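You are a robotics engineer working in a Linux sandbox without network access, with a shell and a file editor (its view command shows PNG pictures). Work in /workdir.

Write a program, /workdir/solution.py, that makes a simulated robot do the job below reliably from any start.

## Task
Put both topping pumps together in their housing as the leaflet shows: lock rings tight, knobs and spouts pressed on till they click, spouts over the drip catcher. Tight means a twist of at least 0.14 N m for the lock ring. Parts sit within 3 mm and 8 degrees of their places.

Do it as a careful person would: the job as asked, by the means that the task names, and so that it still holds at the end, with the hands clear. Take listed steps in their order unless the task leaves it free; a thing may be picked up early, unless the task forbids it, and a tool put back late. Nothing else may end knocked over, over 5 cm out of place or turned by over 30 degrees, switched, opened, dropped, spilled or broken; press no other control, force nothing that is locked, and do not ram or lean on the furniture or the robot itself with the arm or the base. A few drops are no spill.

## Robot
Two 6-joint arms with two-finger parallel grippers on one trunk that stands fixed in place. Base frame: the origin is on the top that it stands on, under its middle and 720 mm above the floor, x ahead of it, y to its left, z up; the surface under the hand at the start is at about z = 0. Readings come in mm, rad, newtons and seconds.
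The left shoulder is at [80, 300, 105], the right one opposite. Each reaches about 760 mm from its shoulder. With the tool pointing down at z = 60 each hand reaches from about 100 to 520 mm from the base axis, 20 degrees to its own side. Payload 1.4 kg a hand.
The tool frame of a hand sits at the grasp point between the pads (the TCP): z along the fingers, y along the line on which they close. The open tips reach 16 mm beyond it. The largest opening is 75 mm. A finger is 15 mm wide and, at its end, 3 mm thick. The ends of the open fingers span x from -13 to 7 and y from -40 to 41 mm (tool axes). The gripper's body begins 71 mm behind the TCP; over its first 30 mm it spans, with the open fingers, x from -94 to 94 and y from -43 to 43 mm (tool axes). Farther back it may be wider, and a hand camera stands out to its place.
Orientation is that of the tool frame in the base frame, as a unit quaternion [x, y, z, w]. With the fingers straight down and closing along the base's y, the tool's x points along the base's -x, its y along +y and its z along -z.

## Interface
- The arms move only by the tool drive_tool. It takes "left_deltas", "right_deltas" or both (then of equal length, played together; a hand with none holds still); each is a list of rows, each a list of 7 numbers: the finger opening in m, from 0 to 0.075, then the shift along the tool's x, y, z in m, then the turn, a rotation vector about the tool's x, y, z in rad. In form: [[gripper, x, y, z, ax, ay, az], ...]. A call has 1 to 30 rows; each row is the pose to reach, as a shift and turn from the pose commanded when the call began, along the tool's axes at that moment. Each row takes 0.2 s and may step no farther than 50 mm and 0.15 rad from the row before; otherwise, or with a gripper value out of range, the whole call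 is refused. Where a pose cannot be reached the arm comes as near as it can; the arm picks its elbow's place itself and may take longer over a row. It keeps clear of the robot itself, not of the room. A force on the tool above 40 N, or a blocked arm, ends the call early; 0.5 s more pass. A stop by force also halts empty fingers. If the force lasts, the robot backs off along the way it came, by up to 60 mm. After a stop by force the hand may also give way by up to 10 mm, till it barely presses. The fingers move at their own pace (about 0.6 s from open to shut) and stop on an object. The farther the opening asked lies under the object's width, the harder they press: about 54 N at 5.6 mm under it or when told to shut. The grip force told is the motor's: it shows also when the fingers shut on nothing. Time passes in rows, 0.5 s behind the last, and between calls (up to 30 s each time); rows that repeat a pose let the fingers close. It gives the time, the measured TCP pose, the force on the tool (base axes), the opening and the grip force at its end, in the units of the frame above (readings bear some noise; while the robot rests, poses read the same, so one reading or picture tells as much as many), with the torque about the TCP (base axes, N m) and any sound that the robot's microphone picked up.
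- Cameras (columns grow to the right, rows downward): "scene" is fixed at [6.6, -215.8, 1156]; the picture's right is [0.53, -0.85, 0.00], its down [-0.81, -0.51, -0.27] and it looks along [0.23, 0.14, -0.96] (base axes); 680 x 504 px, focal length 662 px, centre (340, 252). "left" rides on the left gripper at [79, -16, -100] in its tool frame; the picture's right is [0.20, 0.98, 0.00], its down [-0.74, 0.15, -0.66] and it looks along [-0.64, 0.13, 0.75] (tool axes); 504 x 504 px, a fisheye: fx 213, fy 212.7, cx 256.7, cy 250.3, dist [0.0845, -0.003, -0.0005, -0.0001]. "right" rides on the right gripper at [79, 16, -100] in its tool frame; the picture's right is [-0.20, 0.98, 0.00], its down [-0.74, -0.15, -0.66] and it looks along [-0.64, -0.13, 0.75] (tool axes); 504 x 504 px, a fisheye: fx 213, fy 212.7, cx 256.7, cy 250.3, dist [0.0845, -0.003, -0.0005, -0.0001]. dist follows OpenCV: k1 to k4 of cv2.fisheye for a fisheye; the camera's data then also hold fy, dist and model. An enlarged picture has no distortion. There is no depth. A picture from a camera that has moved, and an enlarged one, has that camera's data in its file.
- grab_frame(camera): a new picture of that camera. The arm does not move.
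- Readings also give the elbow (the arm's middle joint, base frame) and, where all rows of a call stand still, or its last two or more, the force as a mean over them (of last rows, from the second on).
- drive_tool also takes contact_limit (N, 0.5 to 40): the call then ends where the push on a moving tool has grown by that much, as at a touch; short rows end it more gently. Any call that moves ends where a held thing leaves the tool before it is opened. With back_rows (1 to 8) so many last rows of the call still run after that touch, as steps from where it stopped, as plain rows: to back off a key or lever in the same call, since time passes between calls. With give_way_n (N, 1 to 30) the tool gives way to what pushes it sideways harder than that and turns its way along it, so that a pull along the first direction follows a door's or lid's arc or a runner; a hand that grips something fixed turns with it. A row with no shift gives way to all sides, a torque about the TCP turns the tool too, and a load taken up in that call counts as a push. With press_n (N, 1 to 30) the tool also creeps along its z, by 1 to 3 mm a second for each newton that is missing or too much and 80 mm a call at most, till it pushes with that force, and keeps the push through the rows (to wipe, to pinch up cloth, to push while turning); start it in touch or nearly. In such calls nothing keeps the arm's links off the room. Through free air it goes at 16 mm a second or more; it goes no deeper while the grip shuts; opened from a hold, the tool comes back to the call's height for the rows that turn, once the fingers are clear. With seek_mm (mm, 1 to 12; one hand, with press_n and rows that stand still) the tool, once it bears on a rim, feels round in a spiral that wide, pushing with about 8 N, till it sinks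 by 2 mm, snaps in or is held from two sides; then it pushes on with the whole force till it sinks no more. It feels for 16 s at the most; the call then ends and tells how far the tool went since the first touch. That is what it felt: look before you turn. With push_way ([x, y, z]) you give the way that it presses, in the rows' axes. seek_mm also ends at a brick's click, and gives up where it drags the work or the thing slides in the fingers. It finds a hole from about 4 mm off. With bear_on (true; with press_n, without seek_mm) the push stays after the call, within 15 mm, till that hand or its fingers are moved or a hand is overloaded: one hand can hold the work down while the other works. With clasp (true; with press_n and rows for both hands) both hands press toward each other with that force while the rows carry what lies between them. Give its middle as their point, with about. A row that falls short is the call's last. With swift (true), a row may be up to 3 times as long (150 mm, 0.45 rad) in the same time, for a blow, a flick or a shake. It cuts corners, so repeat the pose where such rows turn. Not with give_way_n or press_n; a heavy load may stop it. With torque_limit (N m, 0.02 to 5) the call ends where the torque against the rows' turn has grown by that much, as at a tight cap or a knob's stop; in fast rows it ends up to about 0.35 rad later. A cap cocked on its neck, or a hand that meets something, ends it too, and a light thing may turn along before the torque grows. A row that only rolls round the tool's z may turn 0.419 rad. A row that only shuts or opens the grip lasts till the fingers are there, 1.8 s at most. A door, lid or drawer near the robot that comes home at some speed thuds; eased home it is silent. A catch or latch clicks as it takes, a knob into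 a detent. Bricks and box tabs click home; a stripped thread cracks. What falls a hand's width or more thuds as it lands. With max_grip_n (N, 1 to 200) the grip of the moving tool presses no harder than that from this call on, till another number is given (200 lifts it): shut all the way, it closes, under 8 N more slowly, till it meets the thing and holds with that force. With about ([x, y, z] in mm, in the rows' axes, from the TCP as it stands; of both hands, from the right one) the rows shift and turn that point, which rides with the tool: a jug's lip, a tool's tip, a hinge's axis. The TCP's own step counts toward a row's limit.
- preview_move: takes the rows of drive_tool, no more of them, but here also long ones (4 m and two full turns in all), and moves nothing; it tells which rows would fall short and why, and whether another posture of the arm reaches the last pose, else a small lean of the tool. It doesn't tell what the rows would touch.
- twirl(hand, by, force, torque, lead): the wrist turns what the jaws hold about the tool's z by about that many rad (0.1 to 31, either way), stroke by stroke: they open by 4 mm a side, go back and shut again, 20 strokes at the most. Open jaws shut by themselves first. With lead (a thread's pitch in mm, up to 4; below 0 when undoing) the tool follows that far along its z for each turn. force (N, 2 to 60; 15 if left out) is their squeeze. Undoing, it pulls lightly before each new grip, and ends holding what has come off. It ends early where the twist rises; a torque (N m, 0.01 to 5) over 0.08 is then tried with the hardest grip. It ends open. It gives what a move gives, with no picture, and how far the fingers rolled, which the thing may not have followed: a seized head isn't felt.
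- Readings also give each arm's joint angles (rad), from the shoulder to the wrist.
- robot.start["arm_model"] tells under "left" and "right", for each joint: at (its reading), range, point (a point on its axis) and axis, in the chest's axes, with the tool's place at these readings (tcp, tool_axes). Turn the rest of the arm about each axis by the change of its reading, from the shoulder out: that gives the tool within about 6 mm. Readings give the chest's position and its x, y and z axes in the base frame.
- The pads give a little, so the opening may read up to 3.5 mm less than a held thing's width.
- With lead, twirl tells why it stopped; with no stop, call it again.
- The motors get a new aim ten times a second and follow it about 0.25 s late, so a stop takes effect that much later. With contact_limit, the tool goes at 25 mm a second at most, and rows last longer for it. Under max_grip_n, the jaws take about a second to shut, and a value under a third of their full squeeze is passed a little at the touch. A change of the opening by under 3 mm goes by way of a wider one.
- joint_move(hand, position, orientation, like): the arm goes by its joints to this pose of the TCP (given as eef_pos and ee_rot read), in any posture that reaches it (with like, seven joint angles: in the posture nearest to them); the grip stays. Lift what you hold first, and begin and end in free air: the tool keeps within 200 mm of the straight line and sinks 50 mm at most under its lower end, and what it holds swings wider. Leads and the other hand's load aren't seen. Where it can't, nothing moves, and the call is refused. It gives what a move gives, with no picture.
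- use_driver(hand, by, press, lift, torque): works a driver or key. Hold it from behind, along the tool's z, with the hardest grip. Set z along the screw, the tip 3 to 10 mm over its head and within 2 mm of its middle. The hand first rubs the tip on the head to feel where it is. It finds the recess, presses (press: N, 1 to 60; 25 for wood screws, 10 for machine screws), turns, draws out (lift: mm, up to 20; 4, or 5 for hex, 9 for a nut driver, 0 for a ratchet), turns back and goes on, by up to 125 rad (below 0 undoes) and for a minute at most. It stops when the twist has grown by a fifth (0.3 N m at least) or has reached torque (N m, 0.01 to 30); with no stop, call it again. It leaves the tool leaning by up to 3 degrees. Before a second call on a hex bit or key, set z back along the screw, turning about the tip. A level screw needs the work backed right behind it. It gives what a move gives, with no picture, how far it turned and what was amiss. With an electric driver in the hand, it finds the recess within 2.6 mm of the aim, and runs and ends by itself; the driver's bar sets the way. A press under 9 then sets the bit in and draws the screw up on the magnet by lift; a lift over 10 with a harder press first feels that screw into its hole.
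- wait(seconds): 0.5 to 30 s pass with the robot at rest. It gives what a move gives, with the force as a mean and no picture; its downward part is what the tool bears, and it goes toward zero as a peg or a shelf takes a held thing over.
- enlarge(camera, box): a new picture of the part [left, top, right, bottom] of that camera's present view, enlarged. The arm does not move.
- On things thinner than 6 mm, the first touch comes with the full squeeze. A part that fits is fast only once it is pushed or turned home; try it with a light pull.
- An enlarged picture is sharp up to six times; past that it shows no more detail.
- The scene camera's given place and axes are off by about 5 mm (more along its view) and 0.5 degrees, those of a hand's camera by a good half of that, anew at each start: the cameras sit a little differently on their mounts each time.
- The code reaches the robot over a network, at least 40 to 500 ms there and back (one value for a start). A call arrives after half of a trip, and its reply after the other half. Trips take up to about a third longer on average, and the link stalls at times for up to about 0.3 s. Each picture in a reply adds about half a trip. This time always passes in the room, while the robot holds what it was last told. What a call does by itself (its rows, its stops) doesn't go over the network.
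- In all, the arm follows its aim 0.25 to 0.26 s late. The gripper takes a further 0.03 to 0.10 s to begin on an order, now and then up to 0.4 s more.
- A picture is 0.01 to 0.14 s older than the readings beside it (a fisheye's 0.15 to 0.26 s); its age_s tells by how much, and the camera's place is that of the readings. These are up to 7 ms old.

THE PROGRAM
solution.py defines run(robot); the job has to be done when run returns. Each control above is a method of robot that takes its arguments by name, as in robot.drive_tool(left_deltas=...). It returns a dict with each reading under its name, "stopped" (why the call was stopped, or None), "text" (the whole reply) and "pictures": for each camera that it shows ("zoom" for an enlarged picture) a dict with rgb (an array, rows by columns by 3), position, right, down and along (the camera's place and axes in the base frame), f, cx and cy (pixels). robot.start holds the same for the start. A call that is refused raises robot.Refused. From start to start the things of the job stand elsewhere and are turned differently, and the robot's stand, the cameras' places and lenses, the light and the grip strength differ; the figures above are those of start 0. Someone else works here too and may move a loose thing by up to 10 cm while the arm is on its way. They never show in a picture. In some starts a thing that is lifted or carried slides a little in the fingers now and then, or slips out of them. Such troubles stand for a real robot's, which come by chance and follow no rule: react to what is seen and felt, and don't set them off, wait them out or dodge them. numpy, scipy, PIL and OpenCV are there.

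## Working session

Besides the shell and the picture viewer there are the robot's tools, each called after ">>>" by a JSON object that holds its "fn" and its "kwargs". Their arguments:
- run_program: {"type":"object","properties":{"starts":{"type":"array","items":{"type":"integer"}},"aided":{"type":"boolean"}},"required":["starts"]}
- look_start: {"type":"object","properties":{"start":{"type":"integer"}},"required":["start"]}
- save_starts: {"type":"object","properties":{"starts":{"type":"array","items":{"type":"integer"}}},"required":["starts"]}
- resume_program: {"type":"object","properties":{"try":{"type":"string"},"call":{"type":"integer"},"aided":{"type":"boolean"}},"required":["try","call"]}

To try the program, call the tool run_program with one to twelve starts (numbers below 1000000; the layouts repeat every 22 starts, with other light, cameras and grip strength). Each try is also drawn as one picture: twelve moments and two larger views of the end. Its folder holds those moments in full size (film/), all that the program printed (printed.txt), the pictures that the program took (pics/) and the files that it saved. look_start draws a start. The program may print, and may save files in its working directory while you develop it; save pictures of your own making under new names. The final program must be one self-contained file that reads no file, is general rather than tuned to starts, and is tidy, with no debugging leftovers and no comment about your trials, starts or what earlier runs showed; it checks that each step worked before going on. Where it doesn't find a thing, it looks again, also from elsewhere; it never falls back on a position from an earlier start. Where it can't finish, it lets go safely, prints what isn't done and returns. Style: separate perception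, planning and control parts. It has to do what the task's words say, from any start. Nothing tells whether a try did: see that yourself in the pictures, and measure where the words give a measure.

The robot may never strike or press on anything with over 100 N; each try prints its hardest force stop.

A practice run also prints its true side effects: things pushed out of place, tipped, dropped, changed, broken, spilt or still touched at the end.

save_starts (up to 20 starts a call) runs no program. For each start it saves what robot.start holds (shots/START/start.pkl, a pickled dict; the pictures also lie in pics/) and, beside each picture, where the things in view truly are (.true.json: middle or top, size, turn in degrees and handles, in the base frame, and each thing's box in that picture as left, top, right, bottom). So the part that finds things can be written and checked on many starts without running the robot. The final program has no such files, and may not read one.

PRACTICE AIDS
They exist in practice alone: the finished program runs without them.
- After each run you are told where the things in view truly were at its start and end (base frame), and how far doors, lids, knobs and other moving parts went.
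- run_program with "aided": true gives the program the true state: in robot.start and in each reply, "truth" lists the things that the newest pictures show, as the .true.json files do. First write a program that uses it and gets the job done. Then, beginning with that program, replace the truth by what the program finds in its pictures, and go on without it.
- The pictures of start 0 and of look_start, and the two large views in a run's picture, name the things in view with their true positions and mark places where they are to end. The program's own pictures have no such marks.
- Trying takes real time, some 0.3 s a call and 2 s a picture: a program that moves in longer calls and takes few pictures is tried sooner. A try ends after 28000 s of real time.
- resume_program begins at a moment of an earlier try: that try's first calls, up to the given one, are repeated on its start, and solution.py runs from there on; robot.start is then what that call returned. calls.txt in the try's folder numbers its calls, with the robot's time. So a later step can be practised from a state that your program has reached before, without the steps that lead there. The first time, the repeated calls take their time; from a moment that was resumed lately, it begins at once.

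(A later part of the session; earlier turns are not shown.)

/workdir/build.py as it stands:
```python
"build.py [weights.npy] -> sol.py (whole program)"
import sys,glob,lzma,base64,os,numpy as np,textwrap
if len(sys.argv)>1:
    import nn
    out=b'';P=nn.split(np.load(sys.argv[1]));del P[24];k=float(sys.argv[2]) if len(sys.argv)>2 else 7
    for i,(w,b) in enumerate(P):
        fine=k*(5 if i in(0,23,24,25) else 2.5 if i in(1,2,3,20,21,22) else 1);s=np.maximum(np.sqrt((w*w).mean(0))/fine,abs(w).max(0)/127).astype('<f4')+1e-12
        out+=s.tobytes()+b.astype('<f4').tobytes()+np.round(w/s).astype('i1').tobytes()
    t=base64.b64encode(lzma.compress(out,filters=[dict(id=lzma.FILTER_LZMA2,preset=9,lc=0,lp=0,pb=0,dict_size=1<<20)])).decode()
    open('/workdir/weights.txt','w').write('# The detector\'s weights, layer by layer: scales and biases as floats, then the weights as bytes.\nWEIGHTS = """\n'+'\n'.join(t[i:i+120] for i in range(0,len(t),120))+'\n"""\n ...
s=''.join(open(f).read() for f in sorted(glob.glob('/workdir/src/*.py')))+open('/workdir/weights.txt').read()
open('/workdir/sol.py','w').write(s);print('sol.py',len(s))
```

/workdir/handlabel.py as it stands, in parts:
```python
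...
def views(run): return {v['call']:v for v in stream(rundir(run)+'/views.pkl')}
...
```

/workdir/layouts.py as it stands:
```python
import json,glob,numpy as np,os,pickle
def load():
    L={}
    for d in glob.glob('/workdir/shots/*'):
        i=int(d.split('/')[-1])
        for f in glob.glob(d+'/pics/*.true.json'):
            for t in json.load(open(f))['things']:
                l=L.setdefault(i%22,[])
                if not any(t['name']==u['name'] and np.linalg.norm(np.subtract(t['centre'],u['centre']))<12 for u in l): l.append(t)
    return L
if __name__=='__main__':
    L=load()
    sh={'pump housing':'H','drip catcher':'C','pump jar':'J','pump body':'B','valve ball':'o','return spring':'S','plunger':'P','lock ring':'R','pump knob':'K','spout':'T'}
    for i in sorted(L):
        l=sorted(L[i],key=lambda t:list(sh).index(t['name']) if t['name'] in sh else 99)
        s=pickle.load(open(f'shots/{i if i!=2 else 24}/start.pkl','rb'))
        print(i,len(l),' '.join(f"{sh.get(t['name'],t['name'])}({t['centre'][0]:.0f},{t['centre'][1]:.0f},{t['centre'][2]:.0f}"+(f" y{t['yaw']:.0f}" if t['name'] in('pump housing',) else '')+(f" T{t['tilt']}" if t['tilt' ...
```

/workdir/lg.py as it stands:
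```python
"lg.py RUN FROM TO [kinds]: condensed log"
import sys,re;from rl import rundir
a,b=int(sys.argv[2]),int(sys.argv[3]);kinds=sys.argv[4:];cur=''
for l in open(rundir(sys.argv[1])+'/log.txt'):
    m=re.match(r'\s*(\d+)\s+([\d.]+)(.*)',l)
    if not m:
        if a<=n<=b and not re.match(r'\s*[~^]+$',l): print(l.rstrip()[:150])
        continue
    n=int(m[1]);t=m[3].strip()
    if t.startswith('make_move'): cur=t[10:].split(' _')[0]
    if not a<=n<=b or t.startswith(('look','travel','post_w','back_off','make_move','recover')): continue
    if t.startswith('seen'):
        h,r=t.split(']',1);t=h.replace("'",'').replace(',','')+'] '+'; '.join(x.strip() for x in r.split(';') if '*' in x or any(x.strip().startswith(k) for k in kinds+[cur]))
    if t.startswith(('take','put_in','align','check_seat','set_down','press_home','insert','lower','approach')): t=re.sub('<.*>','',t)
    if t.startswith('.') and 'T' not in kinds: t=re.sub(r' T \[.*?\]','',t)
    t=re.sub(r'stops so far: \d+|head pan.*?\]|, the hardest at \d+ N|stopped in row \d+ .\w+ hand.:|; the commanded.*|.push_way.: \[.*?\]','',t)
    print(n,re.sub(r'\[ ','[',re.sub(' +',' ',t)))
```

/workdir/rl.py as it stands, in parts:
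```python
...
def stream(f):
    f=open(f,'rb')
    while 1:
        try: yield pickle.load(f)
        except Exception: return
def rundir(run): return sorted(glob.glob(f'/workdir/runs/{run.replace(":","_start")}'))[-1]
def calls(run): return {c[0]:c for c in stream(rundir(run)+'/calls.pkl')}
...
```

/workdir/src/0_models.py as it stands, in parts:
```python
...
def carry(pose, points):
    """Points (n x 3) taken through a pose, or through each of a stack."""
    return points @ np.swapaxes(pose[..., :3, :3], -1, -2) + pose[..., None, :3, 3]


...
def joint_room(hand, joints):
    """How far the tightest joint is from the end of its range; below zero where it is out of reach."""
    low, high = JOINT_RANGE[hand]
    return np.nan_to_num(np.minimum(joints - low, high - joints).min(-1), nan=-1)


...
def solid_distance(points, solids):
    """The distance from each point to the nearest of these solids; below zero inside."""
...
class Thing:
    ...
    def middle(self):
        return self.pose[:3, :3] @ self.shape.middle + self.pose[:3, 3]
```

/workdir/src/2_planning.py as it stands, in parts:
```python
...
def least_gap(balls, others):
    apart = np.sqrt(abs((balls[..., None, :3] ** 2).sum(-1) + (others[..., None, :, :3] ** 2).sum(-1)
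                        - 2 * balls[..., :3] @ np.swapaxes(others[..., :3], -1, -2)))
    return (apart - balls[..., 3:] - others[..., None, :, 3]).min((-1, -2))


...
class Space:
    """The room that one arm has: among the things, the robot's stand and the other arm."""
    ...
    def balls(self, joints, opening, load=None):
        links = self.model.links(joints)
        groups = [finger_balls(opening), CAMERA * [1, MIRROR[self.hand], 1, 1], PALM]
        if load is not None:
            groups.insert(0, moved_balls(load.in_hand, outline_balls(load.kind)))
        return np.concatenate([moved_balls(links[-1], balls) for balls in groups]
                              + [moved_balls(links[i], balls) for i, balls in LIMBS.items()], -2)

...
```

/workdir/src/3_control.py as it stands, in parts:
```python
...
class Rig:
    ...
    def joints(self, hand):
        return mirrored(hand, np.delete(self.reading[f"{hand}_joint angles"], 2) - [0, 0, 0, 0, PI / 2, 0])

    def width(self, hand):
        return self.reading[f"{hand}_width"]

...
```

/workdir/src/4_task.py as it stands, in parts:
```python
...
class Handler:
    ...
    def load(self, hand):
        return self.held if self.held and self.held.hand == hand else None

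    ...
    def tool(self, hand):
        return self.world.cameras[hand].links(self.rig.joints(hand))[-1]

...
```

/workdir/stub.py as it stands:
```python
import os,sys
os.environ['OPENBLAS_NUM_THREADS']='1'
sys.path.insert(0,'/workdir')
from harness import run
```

View /tmp/m.png

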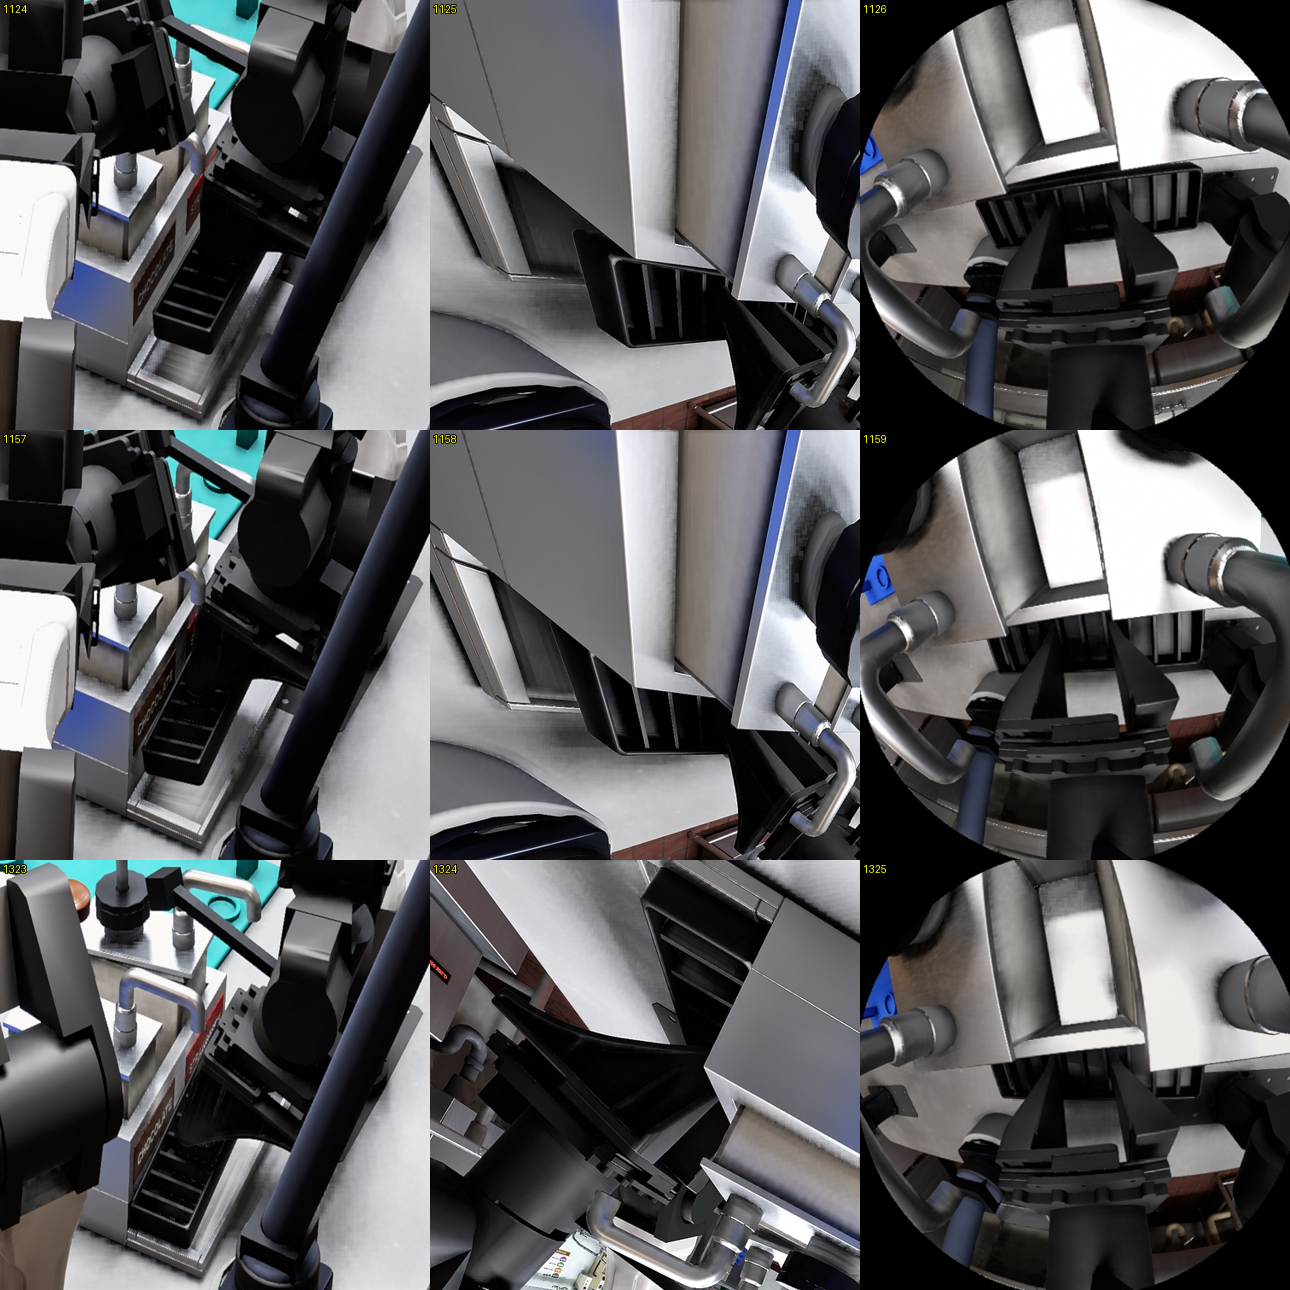

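```bash
cd /workdir && cp ema.npy ema_g.npy && python3 build.py ema_g.npy && cat sol.py stub.py > solution.py && echo '{"patience":5,"skip":1,"turns":[0],"steps":["jar","body","spout","catcher"]}' > cfg.json; python3 layouts.py 2>&1 | cut -c1-150 | head -24
```

```text
sol.py 522903
0 16 H(303,-25,41 y-90) C(252,-493,10) J(433,378,55 T5) J(418,-366,58) B(371,237,65) B(387,-208,65) o(266,233,16) o(512,-180,8) S(464,7,35) S(92,26,35
1 17 H(303,-125,41 y-90) C(468,-621,10) J(470,224,58) J(441,-456,58) B(462,37,65) B(408,-324,64 T7) o(132,-314,8) S(88,-77,35) S(355,-540,35) P(242,10
2 16 H(303,175,41 y-90) C(385,-253,10) J(380,571,55 T5) J(406,-132,58) B(413,372,65) B(413,-22,65) o(105,484,8) o(245,-173,16) S(503,573,35) S(471,79,
3 16 H(253,-175,41 y-90) C(185,-627,10) J(316,143,58) J(363,-472,58) B(363,22,65) B(363,-372,65) o(311,241,8) o(375,-558,8) S(115,-58,35) S(403,-619,3
4 16 H(325,-212,41 y-94) C(364,-765,10) J(384,79,58) J(583,-566,50) B(413,-28,65) B(413,-422,65) o(66,-161,8) S(350,169,35) S(242,-398,43) P(84,-48,42
5 17 H(305,-206,41 y89) C(391,-673,10) J(420,149,56 T6) J(413,-522,58) B(458,-193,57) B(413,-422,65) o(136,121,8) o(143,-297,8) S(182,171,35) S(393,-3
6 16 H(303,-225,41 y-90) C(222,-738,10) J(413,72,58) J(474,-551,58) B(413,-28,65) B(413,-422,65) o(304,-13,16) o(341,-557,16) S(145,-102,35) S(350,-61
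7 16 H(287,184,41 y93) C(516,-274,10) J(334,592,50) J(518,-116,55 T5) B(270,355,65) B(387,-27,65) o(524,529,8) o(434,243,8) S(375,491,43) S(247,39,43)
8 16 H(319,-223,41 y-10) C(322,-735,10) J(497,101,56 T17) J(496,-542,56 T6) B(381,-22,65) B(413,-422,65) o(145,135,8) o(6,-463,8) S(264,184,35) S(105,
9 16 H(303,-225,41 y-90) C(278,-652,10) J(413,72,58) J(413,-522,58) B(346,190,57) B(373,-413,65) o(442,-130,8) o(158,-378,8) S(243,82,43) S(18,-465,35
10 17 H(322,75,41 y-90) C(324,-409,10) J(450,396,58) J(522,-277,55 T6) B(421,264,65 T4) B(334,-129,65) o(307,473,8) o(189,-80,8) S(305,267,43) S(87,-5
11 16 H(303,-125,41 y-90) C(317,-628,10) J(372,223,58) J(387,-460,58) B(517,261,57) B(542,-435,57) o(65,-99,8) o(144,-25,8) S(453,-122,35) S(384,-286,
12 17 H(179,-133,41 y-88) C(269,-582,10) J(361,239,57 T8) J(523,-484,54 T10) B(383,76,65) B(394,-328,65) o(556,227,8) o(408,-142,8) S(322,-149,35) S(1
13 16 H(306,-66,41 y-96) C(140,-557,10) J(446,294,55 T13) J(401,-426,58) B(-17,140,57) B(363,-272,65) o(318,-211,16) S(90,46,35) S(299,-389,43) P(283,
14 18 H(298,70,41 y171) C(172,-400,10) J(233,494,50) J(531,-242,50) B(413,272,65) B(413,-122,65) o(149,210,8) o(450,148,8) S(447,46,35) S(145,71,35) P
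15 16 H(382,55,41 y-89) C(281,-330,10) J(372,464,56 T6) J(451,-229,58) B(254,281,65) B(413,-122,65) o(238,219,16) o(120,227,8) S(270,433,43) S(65,-132
16 16 H(303,-225,41 y-90) C(400,-673,10) J(497,124,56 T7) J(517,-508,54 T6) B(513,-2,36 T55) B(393,-410,65) o(333,-558,16) S(145,59,35) S(52,-488,35) 
17 16 H(389,-39,41 y87) C(359,-503,10) J(471,353,56 T6) J(412,-323,58) B(427,173,65) B(413,-222,65) o(314,288,16) S(-12,242,35) S(61,-171,35) P(343,38
18 16 H(302,-232,41 y-90) C(386,-720,10) J(465,152,56 T16) J(507,-527,55 T6) B(453,-10,65) B(69,-595,26 T80) o(129,75,8) o(393,-450,16) S(456,-177,35)
19 16 H(388,-228,41 y7) C(306,-726,10) J(413,72,58) J(386,-577,58) B(384,191,57) B(413,-422,65) o(85,-432,8) S(133,149,35) S(196,-230,35) P(209,-137,4
20 16 H(303,25,41 y-90) C(247,-415,10) J(435,413,55 T6) J(495,-339,56 T7) B(413,222,65) B(424,-131,65) o(138,113,8) o(569,-244,8) S(209,421,35) S(467,
21 16 H(317,169,41 y-89) C(375,-314,10) J(377,537,58 T8) J(452,-149,58) B(413,372,65) B(418,-27,65) o(119,88,8) o(62,180,8) S(451,270,11 T90) S(68,110
```

>>> {"fn": "run_program", "kwargs": {"starts": [210,193], "aided": true}}

```text
start 210: the program ran to its end; ended at 797 s after 519 calls; force stops 1, the hardest at 45 N; side effects: none; picture: runs/027_start210/film.png
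truly, at the start (base frame, mm): pump housing middle [179.0, -133.0, 41.0], turned -88.0 degrees; drip catcher middle [269.0, -582.0, 10.0], turned 168.0 degrees; pump jar middle [361.0, 239.0, 57.0], turned -1.0 degrees; pump body middle [383.0, 76.0, 65.0], turned 145.0 degrees; valve ball middle [556.0, 227.0, 8.0], turned -48.0 degrees; return spring middle [163.0, 150.0, 11.0], turned 90.0 degrees; plunger middle [142.0, 215.0, 9.0], turned 85.0 degrees; pump jar middle [523.0, -484.0, 54.0], turned -172.0 degrees; pump body middle [394.0, -328.0, 65.0], turned 83.0 degrees; valve ball middle [408.0, -142.0, 8.0], turned 86.0 degrees; return spring middle [322.0, -149.0, 35.0], turned -175.0 degrees; plunger middle [441.0, -478.0, 50.0], turned -105.0 degrees; lock ring middle [120.0, 112.0, 9.0], turned -120.0 degrees; pump knob middle [324.0, -40.0, 13.0], turned -145.0 degrees; spout middle [431.0, 247.0, 13.0], turned 118.0 degrees; lock ring middle [382.0, -435.0, 17.0], turned -65.0 degrees
truly, at the end (base frame, mm): pump housing middle [181.0, -134.0, 41.0], turned -87.0 degrees; drip catcher middle [311.0, 117.0, 18.0], turned -112.0 degrees; pump jar middle [211.0, -80.0, 62.0], turned -88.0 degrees; pump body middle [211.0, -80.0, 83.0], turned -89.0 degrees; valve ball middle [556.0, 227.0, 8.0], turned -48.0 degrees; return spring middle [163.0, 150.0, 11.0], turned 90.0 degrees; plunger middle [142.0, 215.0, 9.0], turned 85.0 degrees; pump jar middle [217.0, -183.0, 62.0], turned -87.0 degrees; pump body middle [211.0, -183.0, 88.0], turned -88.0 degrees; valve ball middle [405.0, -137.0, 8.0], turned 66.0 degrees; return spring middle [322.0, -149.0, 35.0], turned -175.0 degrees; plunger middle [441.0, -478.0, 50.0], turned -105.0 degrees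; lock ring middle [120.0, 112.0, 9.0], turned -120.0 degrees; pump knob middle [324.0, -40.0, 13.0], turned -145.0 degrees; spout middle [148.0, -185.0, 156.0], turned -88.0 degrees; lock ring middle [382.0, -435.0, 17.0], turned -65.0 degrees
jar: the jar slid in the fingers
jar: the jar slid in the fingers
catcher: stopped in row 5 (right hand): the force on the tool passed its limit at 45 N (the readings are from after the stop); the commanded pose is now the measured one
catcher: the catcher slid in the fingers
catcher: stopped in row 3 (right hand): the arm was blocked (upper arm on something outside); the commanded pose is now the measured one
catcher: it didn't go in
GIVEUP catcher
spout: the spout wasn't seen well
spout: the spout wasn't seen well
spout: the spout wasn't seen well
spout: the spout wasn't seen well
spout: the spout wasn't seen well
GIVEUP spout
spout: the spout wasn't seen well
spout: the spout wasn't seen well
spout: the spout wasn't seen well
spout: the spout wasn't seen well
spout: the spout wasn't seen well
GIVEUP spout
done 6 fitted 6 missing []

start 193: the program ran to its end; ended at 891 s after 492 calls; force stops 0; side effects: none; picture: runs/027_start193/film.png
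truly, at the start (base frame, mm): pump housing middle [389.0, -39.0, 41.0], turned 87.0 degrees; drip catcher middle [359.0, -503.0, 10.0], turned 91.0 degrees; pump jar middle [471.0, 353.0, 56.0], turned -24.0 degrees; pump body middle [427.0, 173.0, 65.0], turned -91.0 degrees; valve ball middle [314.0, 288.0, 16.0], turned -179.0 degrees; return spring middle [-12.0, 242.0, 35.0], turned -148.0 degrees; plunger middle [343.0, 383.0, 42.0], turned 75.0 degrees; pump jar middle [412.0, -323.0, 58.0], turned -92.0 degrees; pump body middle [413.0, -222.0, 65.0], turned -90.0 degrees; return spring middle [61.0, -171.0, 35.0], turned -167.0 degrees; plunger middle [89.0, -83.0, 42.0], turned 169.0 degrees; lock ring middle [236.0, 0.0, 9.0], turned 44.0 degrees; pump knob middle [373.0, 318.0, 21.0], turned 160.0 degrees; spout middle [217.0, 357.0, 13.0], turned -151.0 degrees; lock ring middle [296.0, -202.0, 17.0], turned 90.0 degrees; pump knob middle [222.0, -556.0, 13.0], turned -154.0 degrees
truly, at the end (base frame, mm): pump housing middle [389.0, -39.0, 41.0], turned 87.0 degrees; drip catcher middle [162.0, 85.0, 10.0], turned 168.0 degrees; pump jar middle [358.0, 14.0, 62.0], turned -93.0 degrees; pump body middle [358.0, 14.0, 83.0], turned 87.0 degrees; valve ball middle [314.0, 288.0, 16.0], turned -179.0 degrees; return spring middle [-12.0, 242.0, 35.0], turned -148.0 degrees; plunger middle [343.0, 383.0, 42.0], turned 75.0 degrees; pump jar middle [354.0, -89.0, 62.0], turned -93.0 degrees; pump body middle [355.0, -90.0, 83.0], turned 87.0 degrees; valve ball middle [487.0, -388.0, 8.0], turned 132.0 degrees; return spring middle [61.0, -171.0, 35.0], turned -167.0 degrees; plunger middle [89.0, -83.0, 42.0], turned 169.0 degrees; lock ring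 middle [236.0, 0.0, 9.0], turned 44.0 degrees; pump knob middle [373.0, 318.0, 21.0], turned 160.0 degrees; spout middle [427.0, 10.0, 145.0], turned 87.0 degrees; lock ring middle [296.0, -202.0, 17.0], turned 90.0 degrees
catcher: it didn't go in
catcher: stopped in row 12 (right hand): the held thing left the tool; the commanded pose is now the measured one
catcher: the fingers didn't get round the catcher
catcher: the catcher wasn't seen where it had been
catcher: it didn't go in
GIVEUP catcher
spout: the spout wasn't seen well
spout: the spout wasn't seen well
spout: the spout wasn't seen well
spout: the spout wasn't seen well
spout: the spout wasn't seen well
GIVEUP spout
done 6 fitted 6 missing []
```

```bash
cd /workdir; n=$(grep -m1 "plan <catcher" runs/027_start210/log.txt | awk '{print $1}'); python3 lg.py 027:210 $n $((n+62)) | grep -v "^[0-9]* \(align\|check_seat\|approach\|take\)" | cut -c1-210
```

```text
314 seen [s14 r20 l30 l51] catcher [-0.1 -2.8 -1.7] 0/0
314 plan <catcher right from [268. -586. 8.] to [116. -135. 9.] w39.0 g[0. -4.1 22.8] gz[-0. -0.2 -1. ] tilt 10/10> 0.3s
315 . l 7 [183.6 -16.6 177.7] F [1.5 -2.9 1.2] w 29.5
316 . r 19 [260.7 -587.2 76.1] F [0.5 0.2 0.5] w 50.4
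317 seen [r7] catcher [-0.1 -2.7 -1.6] 0/0
318 . r 6 [262.8 -577. 21.9] F [0. -1.1 1.2] w 50.4
319 seen [r6] catcher [-0.1 -2.6 -1.6] 0/0
320 . r 1 {'max_grip_n': 50} [262.9 -576.7 21.5] F [-1.3 1.3 0.6] w 38.2
321 . r 5 [263.6 -575. 61.4] F [0.3 -0.4 -1. ] w 38.2
321 put_in catcher 0
322 . r 30 [174.2 -119.5 271.2] F [1.8 1.1 0.8] w 38.2
323 . r 30 [106.2 -128.5 70.6] F [-8.4 1.7 22.1] w 38.4
323 slip_in catcher <catcher right from [268. -586. 8.] to [116. -135. 9.] w39.0 g[0. -4.1 22.8] gz[-0. -0.2 -1. ] tilt 10/10>
326 seen [s25 l6 r6] *catcher [-1. -0.3 -1.1] 5/5 ev 2.1
327 . r 5 [106.6 -131. 65.7] F [-11.4 2.4 33.5] w 38.8
330 seen [s26 l6 r8] *catcher [-1.3 -2.4 -3.4] 5/7 ev 1.8
331 . r 5 [102.8 -133.5 72.3] F [-4. -0.5 6.1] w 38.8 the force on the tool passed its limit at 45 N (the readings are from after the stop)
331 SETBACK the force on the tool passed its limit at 45 N (the readings are from after the stop)
334 seen [s27 l6 r12] *catcher [-0.9 -0.7 -1. ] 6/7 ev 2.6
335 . r 5 [103.8 -132.7 70.4] F [-5.1 -1.1 9.5] w 38.8 
336 . r 3 [109.9 -131.4 74.9] F [0.3 0.1 -0.6] w 38.8 
336 plan <catcher right from [106. -146. 56.] to [310. 113. 8.] w38.2 g[0. -2.4 25.3] gz[0.1 -0.2 -1. ] tilt 11/15> 16.6s
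337 . l 14 [313.1 310.7 92.4] F [-1.3 -0.7 0.3] w 29.5 
337 set_down 
338 . r 30 [261.8 124.7 175.8] F [-0.5 -3.9 -3.5] w 38.8 
339 . r 6 [306.1 125.7 88.9] F [-0.9 -1.1 -0.3] w 38.8 
339 lower 45.0 -1.5
342 seen [s8 l5 r11] *catcher [0.5 0.4 -0.3] 1/0 ev 5.5
343 . r 3 [306.4 123.6 84.1] F [0.8 5.3 -0.1] w 38.8 
346 seen [s8 l5 r11] *catcher [-0.1 0.4 -0.2] 1/0 ev 5.1
347 . r 8 [305.8 122.4 64. ] F [1.3 2.4 0.3] w 38.8 
348 . r 5 [306. 122.9 39. ] F [0. -0.3 -0.1] w 38.8 
348 -> lower 2.141909646510385
348 let_go catcher
349 . r 2 [307.7 124.5 38.4] F [-1.6 -6.6 -0.4] w 38.8 
350 . r 1 [308.4 125.2 39. ] F [-0.3 -0.2 0.2] w 49.9 
351 . r 6 [296.4 127.7 86.9] F [0. 0.2 -0.1] w 49.9 
354 seen [s9 l8 r19] 
354 -> make_move False
354 plan <catcher left from [313. 115. 17.] to [351. 109. 8.] w39.0 g[-0. -14.4 19.9] gz[0. 0.2 -1. ] tilt 10/10> 2.2s
355 . r 12 [449.8 -81.8 268.3] F [-0.3 -0.1 0.2] w 49.9 
356 . l 9 [286.9 131.4 80.2] F [-0.4 -0.2 0.2] w 50.5 
357 seen [l27] 
358 . l 6 [298.9 122.6 30.5] F [-0.2 1.2 0. ] w 50.5 
359 seen [l22] 
360 . l 3 [297.7 123.7 28.2] F [-0.9 0. 1.2] w 50.5 
361 seen [l24] 
362 . l 1 {'max_grip_n': 50} [298.2 124. 28.2] F [-0.5 0.1 2.1] w 38.2 
363 . l 5 [296.2 126.3 68. ] F [-0.4 -0.3 -0.9] w 38.2 
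363 set_down 
364 . l 10 [342.7 125.7 75.3] F [1.1 -1.5 0. ] w 38.2 
364 lower 45.0 -1.5
367 seen [s8 r5 l20] *catcher [0.2 0.9 -0.2] 2/1 ev 5.8
368 . l 9 [344.7 125.6 56.1] F [0. 0. -0.7] w 38.2 
369 . l 5 [345.4 125. 30. ] F [-0.2 0.1 -0.3] w 38.2 
369 -> lower 2.5162495990046203
369 let_go catcher
370 . l 2 [344.9 125.8 28.9] F [1.8 -1.8 2.3] w 38.2 
371 . l 1 [344.4 126.2 28.7] F [-1. 0.6 -0. ] w 50.3 
372 . l 6 [339.8 138. 77.5] F [-0.6 -0.3 -1.6] w 50.3 
375 seen [s13 r9 l32] 
375 -> make_move False
375 plan <catcher right from [352. 110. 17.] to [115. -136. 9.] w39.0 g[0. 1.9 22.8] gz[-0. -0.2 -1. ] tilt 10/10> 8.6s
376 . l 11 [167.7 43. 242.5] F [-0.3 0.5 0. ] w 50.3 
```

```bash
cd /workdir && cat > near.py <<'E'
"near.py RUN:START hand ck calls...: what the arm is nearest to"
from rl import *
import sol,harness
from sol import *
np.set_printoptions(suppress=True,precision=2,linewidth=200)
run,hand,ck=sys.argv[1:4];C=calls(run);job=harness.load(f'{rundir(run)}/ck{ck}.pkl');w=job.world;sp=Space(w,hand);names=['stand','footR','footL','shR','shL']+[t.kind for t in w.things if not t.hand]
for n in map(int,sys.argv[4:]):
    job.rig.reading=C[n][3];q=job.rig.joints(hand);b=sp.balls(q,job.rig.width(hand),job.load(hand))[:-2];T=job.tool(hand);d=[(solid_distance(carry(tb,b[:,:3]),s)-b[:,3]) for tb,s in sp.bodies]
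    print(n,T[:3,3].round(),'q',q,'room',joint_room(hand,q).round(2),'T',C[n][3][hand+'_ft_torque'],*[(names[j],round(d[j].min()),carry(inv(T),b[d[j].argmin(),None,:3])[0].round().tolist()) for j in np.argsort([x.min() for x in d])[:4]],'self',least_gap(b[:-LIMB_BALLS+2],sp.balls(q,40.)[-8:]).round())
E
python3 near.py 027:210 right 336 323 327 331 335 336; python3 rl.py 027:210 324 325 326 328 329 330 -s=0.9 -p
```

```text
323 [ 112. -139.   70.] q [ 1.69 -0.41  2.4   1.15  0.13 -1.56] room 0.39 T [-1.67, 0.37, -0.59] ('footR', -10, [-23.0, 72.0, 15.0]) ('spout', 0, [-6.0, 31.0, -78.0]) ('spout', 6, [-6.0, -31.0, -78.0]) ('stand', 10, [-53.0, -79.0, -166.0]) self 69.0
327 [ 113. -142.   65.] q [ 1.72 -0.41  2.43  1.12  0.17 -1.52] room 0.41 T [-2.38, 0.76, -1.06] ('footR', -13, [-33.0, 63.0, 10.0]) ('spout', -1, [86.0, 17.0, -108.0]) ('stand', 8, [-55.0, -78.0, -166.0]) ('housing', 9, [22.0, -75.0, 18.0]) self 68.0
331 [ 109. -145.   72.] q [ 1.76 -0.42  2.41  1.16  0.19 -1.49] room 0.37 T [-0.34, 0.09, -0.17] ('footR', -9, [-23.0, 72.0, 15.0]) ('spout', 4, [86.0, 17.0, -108.0]) ('stand', 6, [-58.0, -78.0, -166.0]) ('shR', 10, [-33.0, 87.0, 8.0]) self 64.0
335 [ 110. -144.   70.] q [ 1.76 -0.4   2.41  1.16  0.19 -1.51] room 0.38 T [-0.52, 0.41, -0.32] ('footR', -10, [-23.0, 72.0, 15.0]) ('stand', 4, [-57.0, -78.0, -166.0]) ('spout', 4, [-6.0, 31.0, -78.0]) ('shR', 11, [-33.0, 87.0, 8.0]) self 65.0
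336 [ 116. -142.   74.] q [ 1.77 -0.39  2.4   1.17  0.24 -1.51] room 0.36 T [-0.02, 0.02, -0.01] ('footR', -5, [-23.0, 72.0, 15.0]) ('stand', 2, [-56.0, -78.0, -166.0]) ('spout', 2, [-6.0, 31.0, -78.0]) ('housing', 8, [18.0, -84.0, 35.0]) self 64.0
```

View /tmp/m.png

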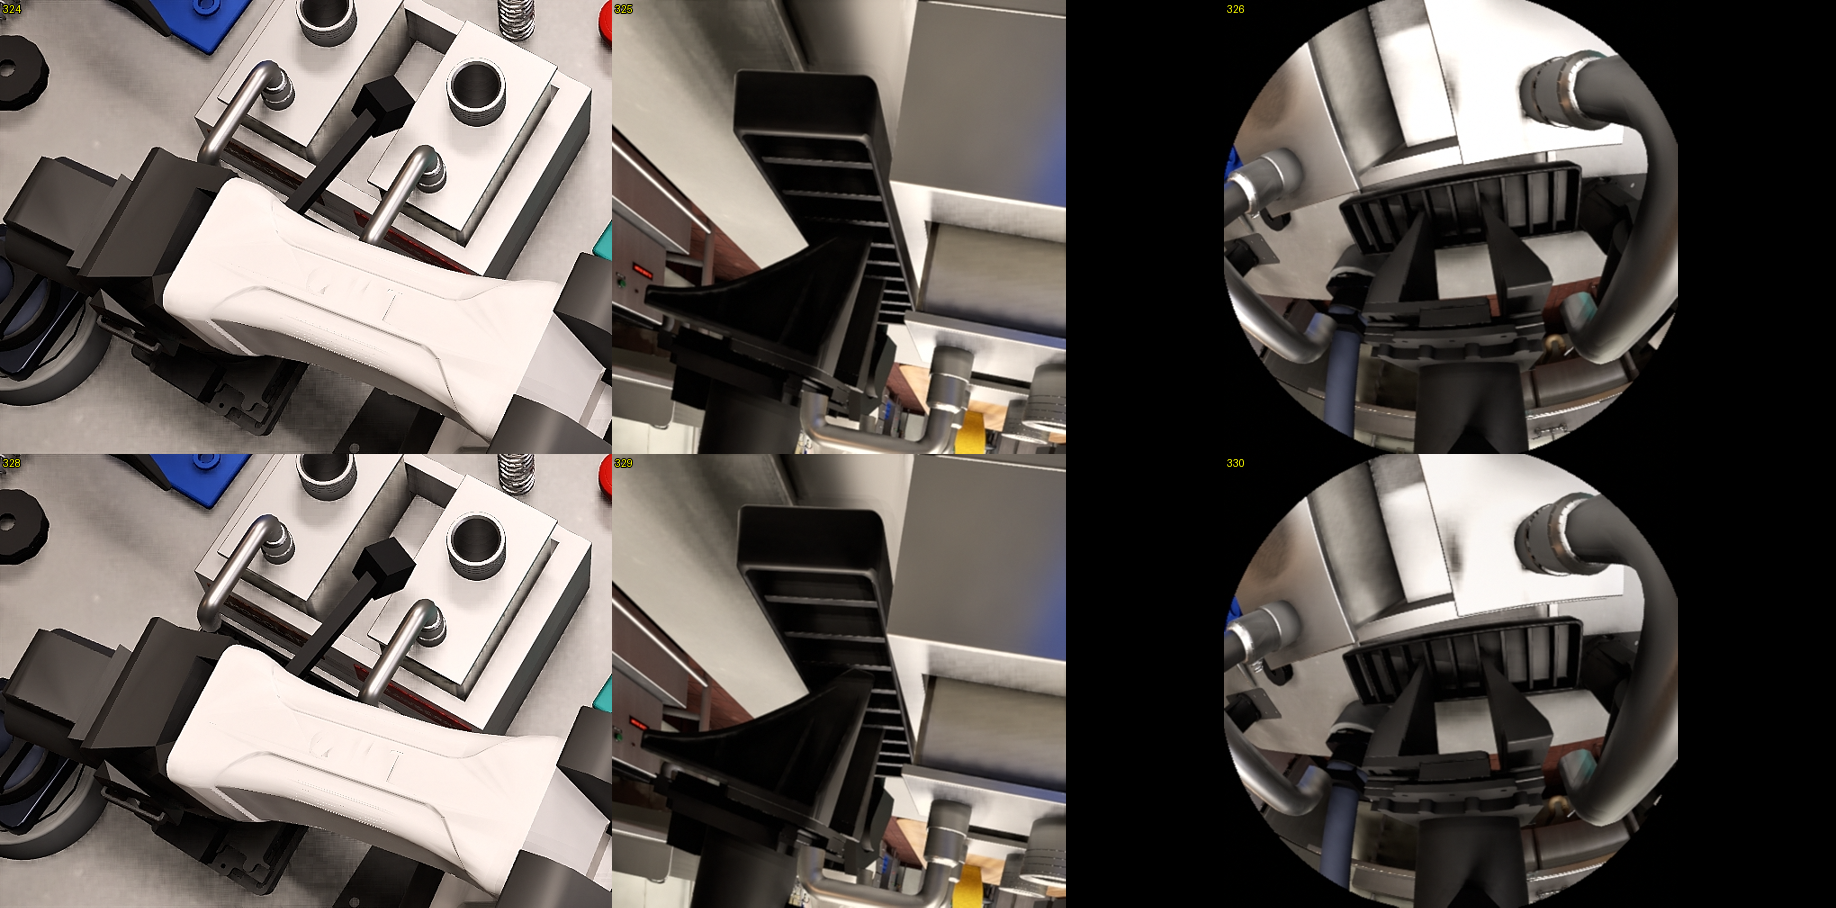

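```bash
cd /workdir; python3 lg.py 027:210 376 425 | grep -v "^[0-9]* \(align\|check_seat\|approach\|take\)" | cut -c1-170 | sed -n 9,44p; cat > t_tmp.py <<'E'
from rl import *
import sol
from sol import *
np.set_printoptions(suppress=True,precision=1,linewidth=200)
run='027:210';C=calls(run)
for v in stream(rundir(run)+'/views.pkl'):
    n=v['call']
    for k,T,h,f in v['things']:
        u=[u for u in C[n][3].get('truth',[]) if u['name']=='drip catcher']
        if k=='catcher' and h and u and u[0]['centre'][0]<150 and v['cam']=='right':
            T=T.copy();T[:3,3]+=u[0]['centre']-carry(T,SHAPES[k].middle[None])[0];P=carry(T,np.array([(x,y,0) for x in(-90,90) for y in(-26,26)]));P=P[np.argsort(P[:,1]+P[:,0])[:2]]
            m=max(i for i in C if i<n and C[i][1]=='drive_tool');print(n,u[0]['centre'],u[0]['turned'] if 'turned' in u[0] else '',*P,C[m][3]['right_ft_force'],C[m][3]['right_ft_torque'])
print(u)
E
python3 t_tmp.py
```

```text
384 . r 1 {'max_grip_n': 50} [342.3 114.6 34.3] F [0.7 0.3 1. ] w 38.2 
385 . r 6 [341. 114.2 74.3] F [0.3 -0.2 -0.2] w 38.2 
385 put_in catcher 0
386 . r 30 [182. -150.5 260.9] F [1.3 -0.6 -0.5] w 38.2 
387 . r 30 [80.3 -121.4 106.1] F [-0.3 0.4 -0.4] w 38.2 
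388 . r 8 [99. -121.2 75.6] F [-8.2 3.8 25.6] w 38.3 
388 slip_in catcher <catcher right from [352. 110. 17.] to [115. -135. 9.] w39.0 g[0. 1.9 22.8] gz[-0. -0.2 -1. ] tilt 10/10>
391 seen [s26 l14 r12] *catcher [-0.6 -0.4 -1. ] 2/2 ev 3.1
392 . r 4 [104.1 -121.6 62.1] F [-8.8 3.2 29.2] w 39.2 
395 seen [s25 l11 r3] *catcher [-11.3 -0.5 4.9] 13/13 ev 1.1
395 SETBACK the catcher slid in the fingers
398 seen [s25 l11 r3] *catcher [-11.6 0.4 4.9] 12/13 ev 1.1
399 . r 4 [114.1 -121.6 67. ] F [1. -1.3 -4.4] w 38.2 
400 . r 4 [112.6 -121.5 83.6] F [1.1 0.2 -3. ] w 38.1 
400 plan <catcher right from [113. -132. 45.] to [330. 105. 8.] w38.2 g[-4. 2.2 25.4] gz[0.2 -0.2 -1. ] tilt 10/17> 9.4s
401 . l 16 [369.7 238.2 91.4] F [-0.1 -0.8 0.4] w 50.3 
401 set_down 
402 . r 30 [294.4 84.1 172.4] F [0.6 2. 0.1] w 38.1 
403 . r 6 [316.3 113.8 84.5] F [-0.9 -0.9 -0.8] w 38.1 
403 lower 45.0 -1.5
406 seen [s13 l4 r10] *catcher [1.9 1.9 1.5] 6/9 ev 4.0
407 . r 5 [319.1 117.5 106.5] F [-2.9 -5.4 -0.6] w 38.1 the right upper arm leant on something, up to 24 N | 
410 seen [s12 l10 r12] plunger [2.3 -1.9 0.8] 0/0; *catcher [1.9 0.9 0.6] 4/5; jar [-3. -0.5 0.6] 0/0; body [-3.7 -0.7 -1.4] 0/1 ev 4.3
411 . r 4 [316.1 117.3 108.7] F [-0.3 1.4 0.5] w 38.1 the arm was blocked (upper arm on something outside)
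411 SETBACK the arm was blocked (upper arm on something outside)
411 plan <catcher right from [328. 109. 84.] to [317. 118. 8.] w38.2 g[-3. 0.6 28.5] gz[0.1 -0.1 -1. ] tilt 12/10> 9.3s
412 . l 7 [342.9 301.5 86.3] F [-0.2 0.2 -0.7] w 50.3 the right upper arm leant on something, up to 6 N | hardest press of base, trunk or arm so far: 42 N | 
412 set_down 
413 . r 11 [313.7 124.7 71.6] F [-0.7 -1.7 -1.4] w 38.1 the right upper arm leant on something, up to 13 N | hardest press of base, trunk or arm so far: 42 N | 
413 lower 45.0 -1.5
416 seen [s10 l7 r10] plunger [2.2 -2. 0.8] 0/0; *catcher [0.7 0.7 -0.4] 1/1; jar [-3.1 -0.6 0.7] 0/0; body [-3.8 -0.7 -0.4] 0/0; spout [-3.3 -1.7 0.1] 1/0 ev 5.2
417 . r 4 [307.8 129.3 81.9] F [-0.7 -1.8 -1. ] w 38.1 the right upper arm leant on something, up to 6 N | hardest press of base, trunk or arm so far: 42 N | 
420 seen [s10 l5 r10] plunger [2.2 -2. 0.8] 0/0; *catcher [0.6 0.5 0.2] 0/1; jar [-3.1 -0.6 0.7] 0/0; body [-3.8 -0.7 -0.4] 0/0; spout [-3.3 -1.7 0.1] 1/0 ev 4.2
421 . r 3 [307.8 130.7 87.2] F [-0.8 -2.7 -0.3] w 38.1 hardest press of base, trunk or arm so far: 42 N | 
424 seen [s10 l7 r9] plunger [2.2 -2. 0.8] 0/0; *catcher [0.6 -0. -0.6] 0/1; jar [-3.1 -0.5 0.7] 0/0; body [-3.8 -0.7 -0.4] 0/0; spout [-3.3 -1.7 0.1] 1/0 ev 3.9
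425 . r 7 [308. 130.3 67.3] F [0.2 0.4 0.6] w 38.1 hardest press of base, trunk or arm so far: 42 N | 
326 [105.0, -141.0, 57.0]  [  78.8 -231.3   51.9] [ 130.7 -231.1   47.8] [-8.4, 1.7, 22.1] [-1.67, 0.37, -0.59]
330 [106.0, -141.0, 54.0]  [  79.5 -231.3   50.7] [ 131.3 -231.4   46.5] [-11.4, 2.4, 33.5] [-2.38, 0.76, -1.06]
334 [103.0, -146.0, 57.0]  [  76.8 -236.4   56.2] [ 128.7 -236.5   53.4] [-4.0, -0.5, 6.1] [-0.34, 0.09, -0.17]
391 [103.0, -132.0, 62.0]  [  75.8 -221.7   53. ] [ 127.8 -222.2   50.9] [-8.2, 3.8, 25.6] [-2.11, 0.55, -0.75]
395 [121.0, -133.0, 41.0]  [  97.7 -223.6   52.1] [ 149.7 -222.    52.2] [-8.8, 3.2, 29.2] [-2.13, 0.66, -0.77]
398 [121.0, -133.0, 40.0]  [  98.3 -223.8   50.1] [ 150.3 -221.9   50.2] [-8.8, 3.2, 29.2] [-2.13, 0.66, -0.77]
[{'name': 'drip catcher', 'centre': [311.0, 117.0, 18.0], 'size': [180.0, 52.0, 19.0], 'yaw': -112.0, 'tilt': 0, 'foot_top_z': [8.0, 27.0]}]
```

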